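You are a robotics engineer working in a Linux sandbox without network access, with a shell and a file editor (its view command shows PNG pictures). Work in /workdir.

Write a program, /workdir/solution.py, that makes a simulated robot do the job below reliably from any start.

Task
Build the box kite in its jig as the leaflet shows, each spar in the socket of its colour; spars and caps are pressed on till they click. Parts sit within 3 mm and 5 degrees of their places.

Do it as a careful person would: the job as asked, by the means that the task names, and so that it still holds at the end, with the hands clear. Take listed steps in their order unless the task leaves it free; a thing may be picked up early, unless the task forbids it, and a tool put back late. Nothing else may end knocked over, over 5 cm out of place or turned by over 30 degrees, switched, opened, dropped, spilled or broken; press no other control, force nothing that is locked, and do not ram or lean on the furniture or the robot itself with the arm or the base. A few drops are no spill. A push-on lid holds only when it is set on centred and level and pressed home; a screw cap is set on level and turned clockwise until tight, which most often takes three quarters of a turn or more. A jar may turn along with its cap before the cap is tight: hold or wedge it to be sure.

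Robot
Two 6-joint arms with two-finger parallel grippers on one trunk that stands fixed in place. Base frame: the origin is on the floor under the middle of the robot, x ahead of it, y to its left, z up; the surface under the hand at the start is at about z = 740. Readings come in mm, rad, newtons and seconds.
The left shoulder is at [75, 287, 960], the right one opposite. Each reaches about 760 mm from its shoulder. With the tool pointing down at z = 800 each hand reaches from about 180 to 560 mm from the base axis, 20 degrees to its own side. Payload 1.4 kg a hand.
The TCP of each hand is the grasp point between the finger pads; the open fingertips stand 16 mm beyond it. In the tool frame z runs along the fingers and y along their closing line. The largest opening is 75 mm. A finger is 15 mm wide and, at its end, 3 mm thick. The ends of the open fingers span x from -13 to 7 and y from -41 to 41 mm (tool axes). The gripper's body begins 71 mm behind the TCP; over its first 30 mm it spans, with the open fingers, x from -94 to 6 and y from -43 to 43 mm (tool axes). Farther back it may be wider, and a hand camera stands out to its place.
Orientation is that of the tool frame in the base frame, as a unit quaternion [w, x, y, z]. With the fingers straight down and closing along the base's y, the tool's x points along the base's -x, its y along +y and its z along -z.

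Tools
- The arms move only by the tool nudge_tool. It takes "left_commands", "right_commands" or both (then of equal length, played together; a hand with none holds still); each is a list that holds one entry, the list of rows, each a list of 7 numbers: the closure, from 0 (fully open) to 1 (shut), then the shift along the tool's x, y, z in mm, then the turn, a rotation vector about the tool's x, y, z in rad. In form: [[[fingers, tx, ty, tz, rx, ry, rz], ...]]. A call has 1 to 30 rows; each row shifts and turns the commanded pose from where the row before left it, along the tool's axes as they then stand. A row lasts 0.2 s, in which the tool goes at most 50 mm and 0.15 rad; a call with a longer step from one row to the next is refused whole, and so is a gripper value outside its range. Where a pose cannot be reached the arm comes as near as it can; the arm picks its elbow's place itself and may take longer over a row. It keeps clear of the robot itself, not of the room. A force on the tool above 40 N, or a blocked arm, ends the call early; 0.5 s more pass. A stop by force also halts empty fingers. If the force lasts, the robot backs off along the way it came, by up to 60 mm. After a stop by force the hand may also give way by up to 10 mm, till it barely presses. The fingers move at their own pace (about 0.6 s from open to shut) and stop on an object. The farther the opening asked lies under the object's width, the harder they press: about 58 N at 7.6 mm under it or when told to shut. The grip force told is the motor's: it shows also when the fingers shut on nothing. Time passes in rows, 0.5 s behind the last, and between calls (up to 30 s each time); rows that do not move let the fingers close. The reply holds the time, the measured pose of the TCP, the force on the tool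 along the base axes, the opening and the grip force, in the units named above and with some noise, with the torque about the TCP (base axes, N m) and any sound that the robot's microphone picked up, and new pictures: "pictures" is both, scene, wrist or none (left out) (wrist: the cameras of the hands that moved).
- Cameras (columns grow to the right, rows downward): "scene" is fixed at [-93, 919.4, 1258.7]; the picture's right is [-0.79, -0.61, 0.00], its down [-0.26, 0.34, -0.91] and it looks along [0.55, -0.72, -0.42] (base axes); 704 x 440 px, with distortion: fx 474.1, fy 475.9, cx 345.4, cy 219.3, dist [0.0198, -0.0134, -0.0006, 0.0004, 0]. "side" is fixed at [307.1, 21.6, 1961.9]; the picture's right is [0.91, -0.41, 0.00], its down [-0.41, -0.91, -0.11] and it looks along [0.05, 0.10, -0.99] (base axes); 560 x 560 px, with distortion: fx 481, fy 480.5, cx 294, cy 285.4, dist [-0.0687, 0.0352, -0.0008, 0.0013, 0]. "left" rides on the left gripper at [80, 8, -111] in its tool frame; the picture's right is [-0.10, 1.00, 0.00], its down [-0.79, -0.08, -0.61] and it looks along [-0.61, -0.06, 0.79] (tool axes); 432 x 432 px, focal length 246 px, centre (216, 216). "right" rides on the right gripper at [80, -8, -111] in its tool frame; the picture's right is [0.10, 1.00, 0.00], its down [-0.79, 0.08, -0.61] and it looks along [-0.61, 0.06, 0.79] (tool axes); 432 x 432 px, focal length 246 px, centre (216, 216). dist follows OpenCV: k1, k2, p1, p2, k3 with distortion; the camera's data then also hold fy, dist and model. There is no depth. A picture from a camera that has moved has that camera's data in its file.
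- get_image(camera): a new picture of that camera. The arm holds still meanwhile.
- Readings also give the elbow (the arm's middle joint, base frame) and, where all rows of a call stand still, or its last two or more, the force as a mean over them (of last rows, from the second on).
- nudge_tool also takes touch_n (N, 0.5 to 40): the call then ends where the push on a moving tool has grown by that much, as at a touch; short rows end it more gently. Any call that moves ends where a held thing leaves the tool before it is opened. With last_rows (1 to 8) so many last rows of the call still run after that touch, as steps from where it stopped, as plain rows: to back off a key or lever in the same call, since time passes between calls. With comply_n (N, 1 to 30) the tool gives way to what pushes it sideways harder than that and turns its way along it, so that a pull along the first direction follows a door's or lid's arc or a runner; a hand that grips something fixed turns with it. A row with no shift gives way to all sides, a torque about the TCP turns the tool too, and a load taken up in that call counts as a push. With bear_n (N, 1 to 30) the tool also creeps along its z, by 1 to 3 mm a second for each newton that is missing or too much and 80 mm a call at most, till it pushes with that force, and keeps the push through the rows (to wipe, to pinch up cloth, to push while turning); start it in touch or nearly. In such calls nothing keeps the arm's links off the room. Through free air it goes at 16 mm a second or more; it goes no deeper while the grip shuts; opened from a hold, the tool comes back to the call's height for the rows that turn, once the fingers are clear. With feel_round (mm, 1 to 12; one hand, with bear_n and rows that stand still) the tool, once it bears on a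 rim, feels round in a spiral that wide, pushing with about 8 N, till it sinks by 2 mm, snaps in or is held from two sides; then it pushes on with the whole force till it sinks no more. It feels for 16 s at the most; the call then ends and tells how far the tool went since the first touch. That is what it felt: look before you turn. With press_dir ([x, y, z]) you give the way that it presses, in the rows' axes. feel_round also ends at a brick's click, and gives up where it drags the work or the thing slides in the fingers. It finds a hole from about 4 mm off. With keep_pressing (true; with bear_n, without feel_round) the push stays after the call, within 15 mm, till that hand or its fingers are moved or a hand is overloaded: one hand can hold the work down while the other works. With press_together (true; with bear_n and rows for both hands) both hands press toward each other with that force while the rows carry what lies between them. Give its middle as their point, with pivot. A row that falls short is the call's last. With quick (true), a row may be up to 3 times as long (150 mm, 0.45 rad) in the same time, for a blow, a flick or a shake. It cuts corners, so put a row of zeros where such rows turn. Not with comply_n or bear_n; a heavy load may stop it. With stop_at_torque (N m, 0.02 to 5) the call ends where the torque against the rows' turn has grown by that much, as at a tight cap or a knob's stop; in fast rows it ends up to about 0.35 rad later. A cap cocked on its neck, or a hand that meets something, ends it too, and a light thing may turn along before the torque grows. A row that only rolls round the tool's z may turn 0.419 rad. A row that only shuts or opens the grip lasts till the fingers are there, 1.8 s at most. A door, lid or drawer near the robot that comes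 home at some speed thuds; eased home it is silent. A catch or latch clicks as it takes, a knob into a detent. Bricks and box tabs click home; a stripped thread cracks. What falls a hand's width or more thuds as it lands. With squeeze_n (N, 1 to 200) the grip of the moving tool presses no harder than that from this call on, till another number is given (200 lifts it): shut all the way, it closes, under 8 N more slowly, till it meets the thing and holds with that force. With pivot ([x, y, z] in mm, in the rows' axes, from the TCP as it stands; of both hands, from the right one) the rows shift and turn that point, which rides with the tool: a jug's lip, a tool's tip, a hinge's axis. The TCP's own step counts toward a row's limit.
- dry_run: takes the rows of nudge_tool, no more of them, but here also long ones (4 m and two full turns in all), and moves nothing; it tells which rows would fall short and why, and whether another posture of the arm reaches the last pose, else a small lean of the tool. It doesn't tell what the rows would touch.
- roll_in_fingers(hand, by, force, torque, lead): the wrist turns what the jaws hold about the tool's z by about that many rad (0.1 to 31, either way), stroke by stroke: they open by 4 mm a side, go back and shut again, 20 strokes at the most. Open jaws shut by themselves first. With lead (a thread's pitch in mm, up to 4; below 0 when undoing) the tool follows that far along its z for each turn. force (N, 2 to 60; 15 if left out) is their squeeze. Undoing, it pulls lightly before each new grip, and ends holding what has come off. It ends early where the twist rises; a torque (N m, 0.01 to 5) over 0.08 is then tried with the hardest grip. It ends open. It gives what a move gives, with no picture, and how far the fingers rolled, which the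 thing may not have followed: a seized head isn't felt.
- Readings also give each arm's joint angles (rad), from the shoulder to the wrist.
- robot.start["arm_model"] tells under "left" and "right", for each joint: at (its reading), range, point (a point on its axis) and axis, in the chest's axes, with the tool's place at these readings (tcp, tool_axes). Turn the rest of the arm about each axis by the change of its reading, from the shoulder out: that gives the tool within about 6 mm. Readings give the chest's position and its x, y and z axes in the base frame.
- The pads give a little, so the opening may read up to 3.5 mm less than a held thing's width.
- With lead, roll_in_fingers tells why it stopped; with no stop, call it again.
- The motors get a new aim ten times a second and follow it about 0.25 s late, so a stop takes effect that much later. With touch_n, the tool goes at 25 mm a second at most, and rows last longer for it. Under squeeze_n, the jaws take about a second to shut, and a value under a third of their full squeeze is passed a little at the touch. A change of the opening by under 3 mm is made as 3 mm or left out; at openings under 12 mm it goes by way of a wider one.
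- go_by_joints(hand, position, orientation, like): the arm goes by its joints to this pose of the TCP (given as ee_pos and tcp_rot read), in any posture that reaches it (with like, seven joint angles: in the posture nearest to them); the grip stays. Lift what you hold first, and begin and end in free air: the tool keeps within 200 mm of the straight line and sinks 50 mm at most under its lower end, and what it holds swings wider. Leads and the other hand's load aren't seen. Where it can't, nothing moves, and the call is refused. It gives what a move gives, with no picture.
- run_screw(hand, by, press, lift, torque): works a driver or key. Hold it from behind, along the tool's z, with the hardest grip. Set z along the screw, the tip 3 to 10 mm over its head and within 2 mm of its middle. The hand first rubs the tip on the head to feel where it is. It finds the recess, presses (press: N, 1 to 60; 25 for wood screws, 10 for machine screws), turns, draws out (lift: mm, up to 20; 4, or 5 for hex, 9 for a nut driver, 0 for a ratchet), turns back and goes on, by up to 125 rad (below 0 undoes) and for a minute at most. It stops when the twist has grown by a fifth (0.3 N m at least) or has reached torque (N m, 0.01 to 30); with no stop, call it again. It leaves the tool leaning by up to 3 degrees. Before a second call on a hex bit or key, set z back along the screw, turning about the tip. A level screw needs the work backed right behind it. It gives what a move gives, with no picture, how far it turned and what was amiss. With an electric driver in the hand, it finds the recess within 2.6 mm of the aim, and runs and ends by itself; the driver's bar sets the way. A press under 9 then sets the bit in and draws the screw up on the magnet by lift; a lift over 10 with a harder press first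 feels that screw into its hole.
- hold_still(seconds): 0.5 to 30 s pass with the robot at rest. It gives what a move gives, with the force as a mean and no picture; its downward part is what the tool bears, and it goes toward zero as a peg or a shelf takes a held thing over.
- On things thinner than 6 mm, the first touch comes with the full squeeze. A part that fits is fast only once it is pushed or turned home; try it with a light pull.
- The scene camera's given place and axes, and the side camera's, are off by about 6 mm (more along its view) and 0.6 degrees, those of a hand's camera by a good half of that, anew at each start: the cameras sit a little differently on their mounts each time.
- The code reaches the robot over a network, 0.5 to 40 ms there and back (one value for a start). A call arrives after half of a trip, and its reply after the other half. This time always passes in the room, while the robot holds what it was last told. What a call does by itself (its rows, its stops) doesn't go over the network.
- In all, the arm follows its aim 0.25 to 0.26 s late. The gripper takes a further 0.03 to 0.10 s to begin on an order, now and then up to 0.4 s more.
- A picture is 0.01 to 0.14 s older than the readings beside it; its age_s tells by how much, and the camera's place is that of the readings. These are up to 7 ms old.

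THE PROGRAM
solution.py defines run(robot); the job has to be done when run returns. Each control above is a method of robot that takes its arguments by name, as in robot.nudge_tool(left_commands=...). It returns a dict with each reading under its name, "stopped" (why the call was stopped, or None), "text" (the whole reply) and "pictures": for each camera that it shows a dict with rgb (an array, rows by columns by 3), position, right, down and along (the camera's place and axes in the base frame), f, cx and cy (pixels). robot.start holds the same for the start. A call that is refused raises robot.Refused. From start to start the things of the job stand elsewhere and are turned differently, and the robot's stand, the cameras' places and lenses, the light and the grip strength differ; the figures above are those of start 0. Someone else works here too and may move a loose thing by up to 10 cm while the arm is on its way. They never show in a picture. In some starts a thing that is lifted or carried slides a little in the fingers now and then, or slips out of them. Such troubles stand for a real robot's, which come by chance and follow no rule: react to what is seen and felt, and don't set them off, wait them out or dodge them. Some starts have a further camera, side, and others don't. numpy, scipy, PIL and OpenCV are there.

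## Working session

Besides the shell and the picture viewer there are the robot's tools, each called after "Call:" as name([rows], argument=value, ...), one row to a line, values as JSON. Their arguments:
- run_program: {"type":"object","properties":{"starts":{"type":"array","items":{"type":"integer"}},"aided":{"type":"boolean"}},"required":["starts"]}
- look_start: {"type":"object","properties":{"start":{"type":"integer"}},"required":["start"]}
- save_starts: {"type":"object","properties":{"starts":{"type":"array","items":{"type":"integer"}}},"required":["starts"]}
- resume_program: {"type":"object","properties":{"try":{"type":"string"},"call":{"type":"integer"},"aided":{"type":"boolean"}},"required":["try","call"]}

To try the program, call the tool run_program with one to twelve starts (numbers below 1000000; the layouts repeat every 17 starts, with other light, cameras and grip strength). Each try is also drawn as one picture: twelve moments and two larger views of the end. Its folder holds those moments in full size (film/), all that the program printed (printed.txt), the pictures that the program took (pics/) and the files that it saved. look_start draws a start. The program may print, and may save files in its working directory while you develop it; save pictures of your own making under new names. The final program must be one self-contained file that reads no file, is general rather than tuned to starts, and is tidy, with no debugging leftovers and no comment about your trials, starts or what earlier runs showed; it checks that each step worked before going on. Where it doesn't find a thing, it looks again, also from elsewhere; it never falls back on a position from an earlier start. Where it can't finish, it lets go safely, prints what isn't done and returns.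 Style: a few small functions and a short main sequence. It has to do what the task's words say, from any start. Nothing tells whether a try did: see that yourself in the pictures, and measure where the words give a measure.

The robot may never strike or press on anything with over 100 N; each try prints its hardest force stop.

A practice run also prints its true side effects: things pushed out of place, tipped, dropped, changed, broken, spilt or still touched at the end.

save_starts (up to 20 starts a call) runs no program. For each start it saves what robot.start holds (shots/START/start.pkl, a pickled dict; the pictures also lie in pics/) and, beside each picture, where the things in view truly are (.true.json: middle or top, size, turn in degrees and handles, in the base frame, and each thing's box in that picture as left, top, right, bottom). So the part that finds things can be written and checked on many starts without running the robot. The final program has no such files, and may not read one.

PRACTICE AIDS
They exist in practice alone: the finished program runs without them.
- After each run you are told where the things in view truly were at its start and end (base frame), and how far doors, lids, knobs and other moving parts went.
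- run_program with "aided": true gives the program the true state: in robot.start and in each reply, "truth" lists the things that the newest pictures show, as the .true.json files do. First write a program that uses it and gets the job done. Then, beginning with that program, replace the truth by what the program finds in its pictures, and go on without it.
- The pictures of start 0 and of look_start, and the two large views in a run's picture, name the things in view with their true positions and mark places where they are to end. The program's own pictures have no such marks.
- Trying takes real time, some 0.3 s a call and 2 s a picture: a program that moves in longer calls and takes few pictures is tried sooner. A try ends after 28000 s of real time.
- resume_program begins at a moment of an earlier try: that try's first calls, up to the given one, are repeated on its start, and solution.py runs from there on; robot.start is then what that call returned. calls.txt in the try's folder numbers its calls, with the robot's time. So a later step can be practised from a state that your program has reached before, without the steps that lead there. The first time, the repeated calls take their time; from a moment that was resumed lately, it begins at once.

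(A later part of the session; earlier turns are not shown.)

```bash
cd /workdir && grep -n go_by runs/043_start110/calls.txt | tr '\n' ';'; echo; python3 - <<'E'
import glob,os
fs=sorted(glob.glob('/workdir/runs/043_start110/pics/*.json'),key=lambda f:int(os.path.basename(f).split('_')[0]))
print(' '.join(os.path.basename(f)[:-5].replace('_left','l').replace('_right','r') for f in fs))
E
for d in runs/040_*; do echo -n "$(grep -ci thud $d/log.txt) "; done; echo; grep -hi thud runs/040_*/log.txt | cut -c1-160 | head -12; cat runs/043_*/printed.txt | sort | uniq -c
```

```text
1:1 1.0 s go_by_joints;2:2 1.7 s go_by_joints;95:95 275.5 s go_by_joints;130:130 366.1 s go_by_joints;180:180 486.0 s go_by_joints;219:219 580.0 s go_by_joints;266:266 689.4 s go_by_joints;316:316 821.4 s go_by_joints;376:376 990.1 s go_by_joints;425:425 1129.0 s go_by_joints;484:484 1292.4 s go_by_joints;530:530 1419.4 s go_by_joints;572:572 1548.5 s go_by_joints;622:622 1688.7 s go_by_joints;634:634 1712.2 s go_by_joints;687:687 1836.3 s go_by_joints;729:729 1945.5 s go_by_joints;774:774 2046.6 s go_by_joints;822:822 2165.5 s go_by_joints;858:858 2243.0 s go_by_joints;907:907 2358.0 s go_by_joints;
000l 000_scene 000_side 000r 007l 009l 012l 014l 017l 019l 022l 025l 027l 030l 035r 038r 041r 043r 046r 048r 051r 054r 056r 059r 062r 064r 068r 073r 076r 078r 082r 085r 091l 094l 096l 099l 104l 109l 112l 116l 119l 121l 125l 150l 153l 155l 159r 161r 165r 183r 186l 189l 213r 216r 222r 235r 237l 239l 256r 258r 263r 276r 279l 281l 306r 309r 314r 327r 331l 333l 360l 362l 367l 381l 385r 388r 415l 419l 423l 426l 430l 443l 446r 450r 463l 468l 473r 477r 483r 498r 500l 502l 524r 528r 537l 539l 546l 559l 562r 565r 578l 581l 584l 586l 592l 603l 605r 607r 621l 623l 627l 630l 635l 650l 652r 656r 674l 678l 680l 682l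 686l 699l 701l 703l 705l 707l 709l 711l 713l 716l 719l 724r 726r 728r 730r 732r 734r 736r 738r 740r 742r 746l 748l 752l 765l 767r 770r 783l 786l 789l 792l 797l 809l 812r 814r 835r 837r 842r 854r 859l 862l 885l 887l 892l 915l 917l 919l 921l 923l 927l 941l 945r 947r 971l 973l 978l 991l 993r 995r
0 0 1 1 1 1 1 1 1 1 
  [321] heard: thud
  [360] heard: thud
  [550] heard: thud
  [317] heard: thud
  [424] heard: thud
  [356] heard: thud
  [514] heard: thud
  [542] heard: thud
      1 trying again: the cap is not seen in its place
     10 trying again: the cap lies otherwise than it seemed
      1 trying again: the cross is not seen in its place
      1 trying again: the left arm was stopped
      2 trying again: the tube is not seen in its place
```

View /workdir/runs/043_start110/film.png

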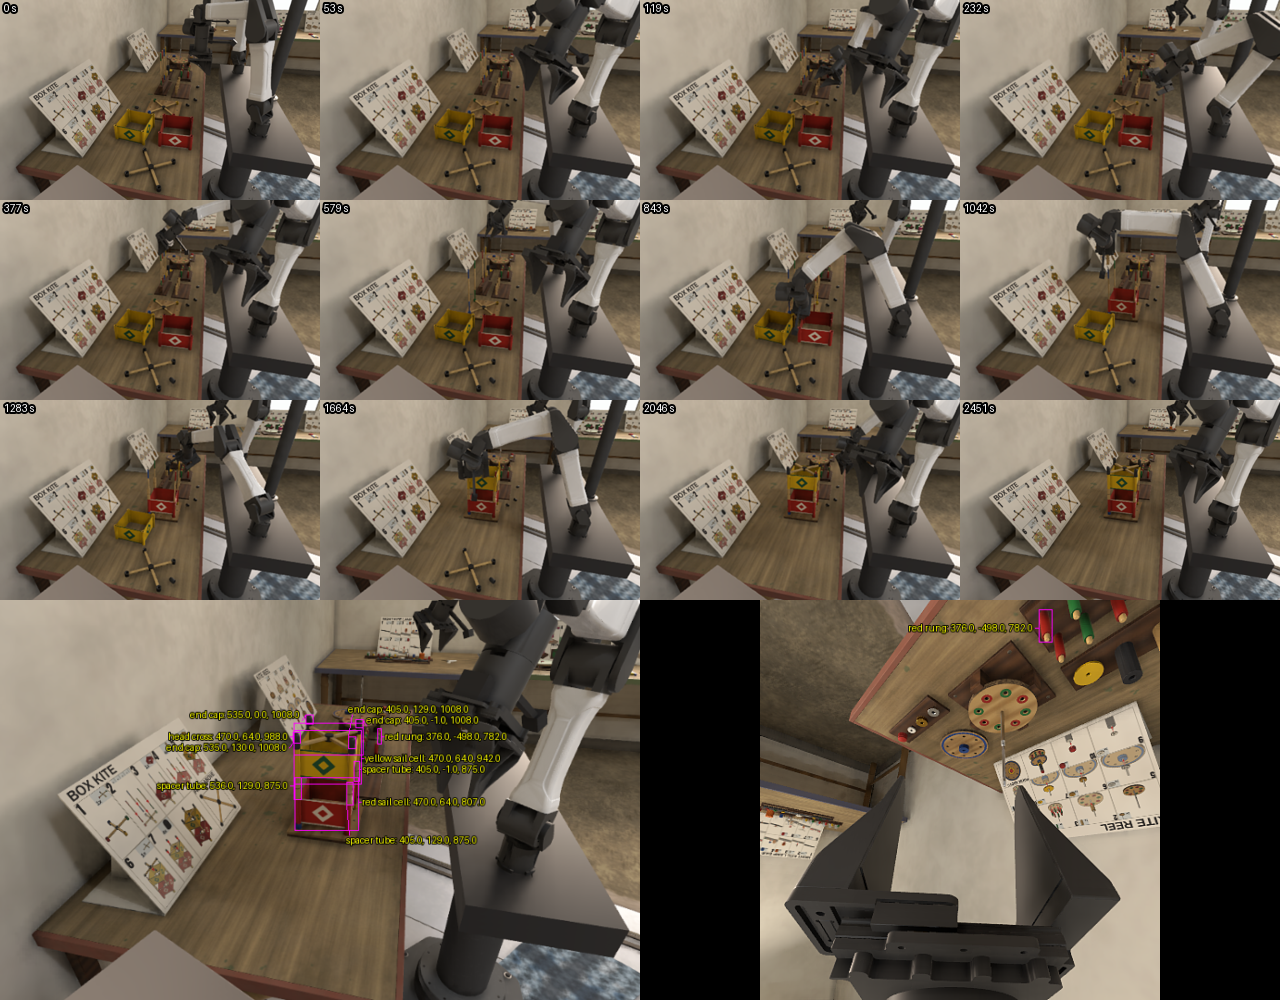

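```bash
cd /workdir && cat > solution.py <<'E'
def run(robot):
    print(robot.start['stopped'], '|', robot.start['text'][:900])
E
```

```text
(no output)
```

Call:
resume_program(try="043_start110", call=633)

```text
start 110: the program ran to its end; ended at 1711 s after 0 calls; force stops 0; side effects: none; picture: runs/044_start110/film.png
truly, at the start (base frame, mm): spacer tube middle [427.0, -122.0, 778.0], turned -90.0 degrees; spacer tube middle [427.0, -166.0, 778.0], turned -90.0 degrees; spacer tube middle [427.0, -210.0, 778.0], turned -90.0 degrees; spacer tube middle [426.0, -254.0, 778.0], turned -90.0 degrees; red sail cell middle [373.0, 267.0, 777.0], turned -177.0 degrees; yellow sail cell middle [564.0, 273.0, 777.0], turned 175.0 degrees; head cross middle [440.0, 465.0, 748.0], turned 166.0 degrees; red long spar middle [527.0, -182.0, 876.0], turned -92.0 degrees; end cap middle [344.0, -10.0, 749.0], turned -131.0 degrees; yellow long spar middle [523.0, -270.0, 876.0], turned -92.0 degrees; end cap middle [624.0, 76.0, 748.0], turned 176.0 degrees; green long spar middle [529.0, -138.0, 876.0], turned -92.0 degrees; end cap middle [300.0, -260.0, 748.0], turned -127.0 degrees; blue long spar middle [525.0, -226.0, 876.0], turned -92.0 degrees; end cap middle [304.0, -80.0, 749.0], turned -145.0 degrees; red rung middle [376.0, -498.0, 782.0], turned -90.0 degrees
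truly, at the end (base frame, mm): spacer tube middle [536.0, -1.0, 875.0], turned -16.0 degrees; spacer tube middle [406.0, -1.0, 875.0], turned -74.0 degrees; spacer tube middle [536.0, 129.0, 875.0], turned -168.0 degrees; spacer tube middle [406.0, 129.0, 875.0], turned -111.0 degrees; red sail cell middle [471.0, 64.0, 807.0], turned -90.0 degrees; yellow sail cell middle [470.0, 64.0, 943.0], turned -180.0 degrees; head cross middle [459.0, 392.0, 748.0], turned 159.0 degrees; red long spar middle [405.0, 129.0, 881.0], turned -52.0 degrees; end cap middle [344.0, -10.0, 749.0], turned -131.0 degrees; yellow long spar middle [406.0, -1.0, 881.0], turned -82.0 degrees; end cap middle [354.0, 501.0, 748.0], turned 57.0 degrees; green long spar middle [536.0, 0.0, 881.0], turned -68.0 degrees; end cap middle [300.0, -260.0, 748.0], turned -127.0 degrees; blue long spar middle [535.0, 130.0, 881.0], turned -55.0 degrees; end cap middle [304.0, -80.0, 749.0], turned -145.0 degrees; foot cross middle [471.0, 64.0, 759.0], turned -90.0 degrees
stopped in row 10 (left hand): the held thing left the tool; the commanded pose is now the measured one | t: 1711.5
left_ee_pos: [470.9, 372.6, 947.8]
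left_tcp_rot: [0.344, -0.137, 0.929, 0.02]
left_wrist_force: [0.1, 0.4, 0.8]
left_wrist_torque: [0.0, 0.01, 0.0]
left_finger_gap: 0.0
left_finger_force: 44.4
left_joint angles: [-0.18, 0.117, 0.0, 1.944, 0.377, 1.588, 0.108]
left_elbow: [109.9, 309.0, 1222.0]
right_ee_pos: [223.5, -509.6, 1116.5]
right_tcp_rot: [0.251, 0.395, 0.874, -0.131]
right_wrist_force: [0.1, 0.3, -0.4]
right_wrist_torque: [-0.01, -0.02, -0.01]
right_finger_gap: 75.0
right_finger_force: 0.0
right_joint angles: [-0.897, -0.251, 0.0, 1.538, 1.283, 1.574, -0.051]
right_elbow: [31.1, -264.2, 1216.0]
left joints allow a turn about the tool's z of: [2.269, -1.92]
chest position: [-0.0, 0.0, 959.9]
chest axes: [[1.0, 0.0, 0.0], [0.0, 1.0, 0.0], [0.0, 0.0, 1.0]]
stopped in row 10 (left hand): the held thing left the tool; the commanded pose is now the measured one
```

```bash
cd /workdir && cp final_041.py solution.py && cmp solution.py runs/043_start110/solution.py && echo restored
```

```text
restored
```

```bash
cd /workdir && cmp solution.py runs/041_start100/solution.py && cmp solution.py runs/043_start129/solution.py && python3 -c "import solution; print(solution.run)" && wc -l solution.py && tail -12 solution.py
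```

```text
<function run at 0x7f53a2677600>
1727 solution.py
            print('not done: a %s was not heard to click' % part.name)


def run(robot):
    bench = Bench(robot)
    try:
        get_ready(bench)
        build(bench)
    except (Trouble, robot.Refused) as trouble:
        print('giving up:', trouble)
    finally:
        finish(bench)
```

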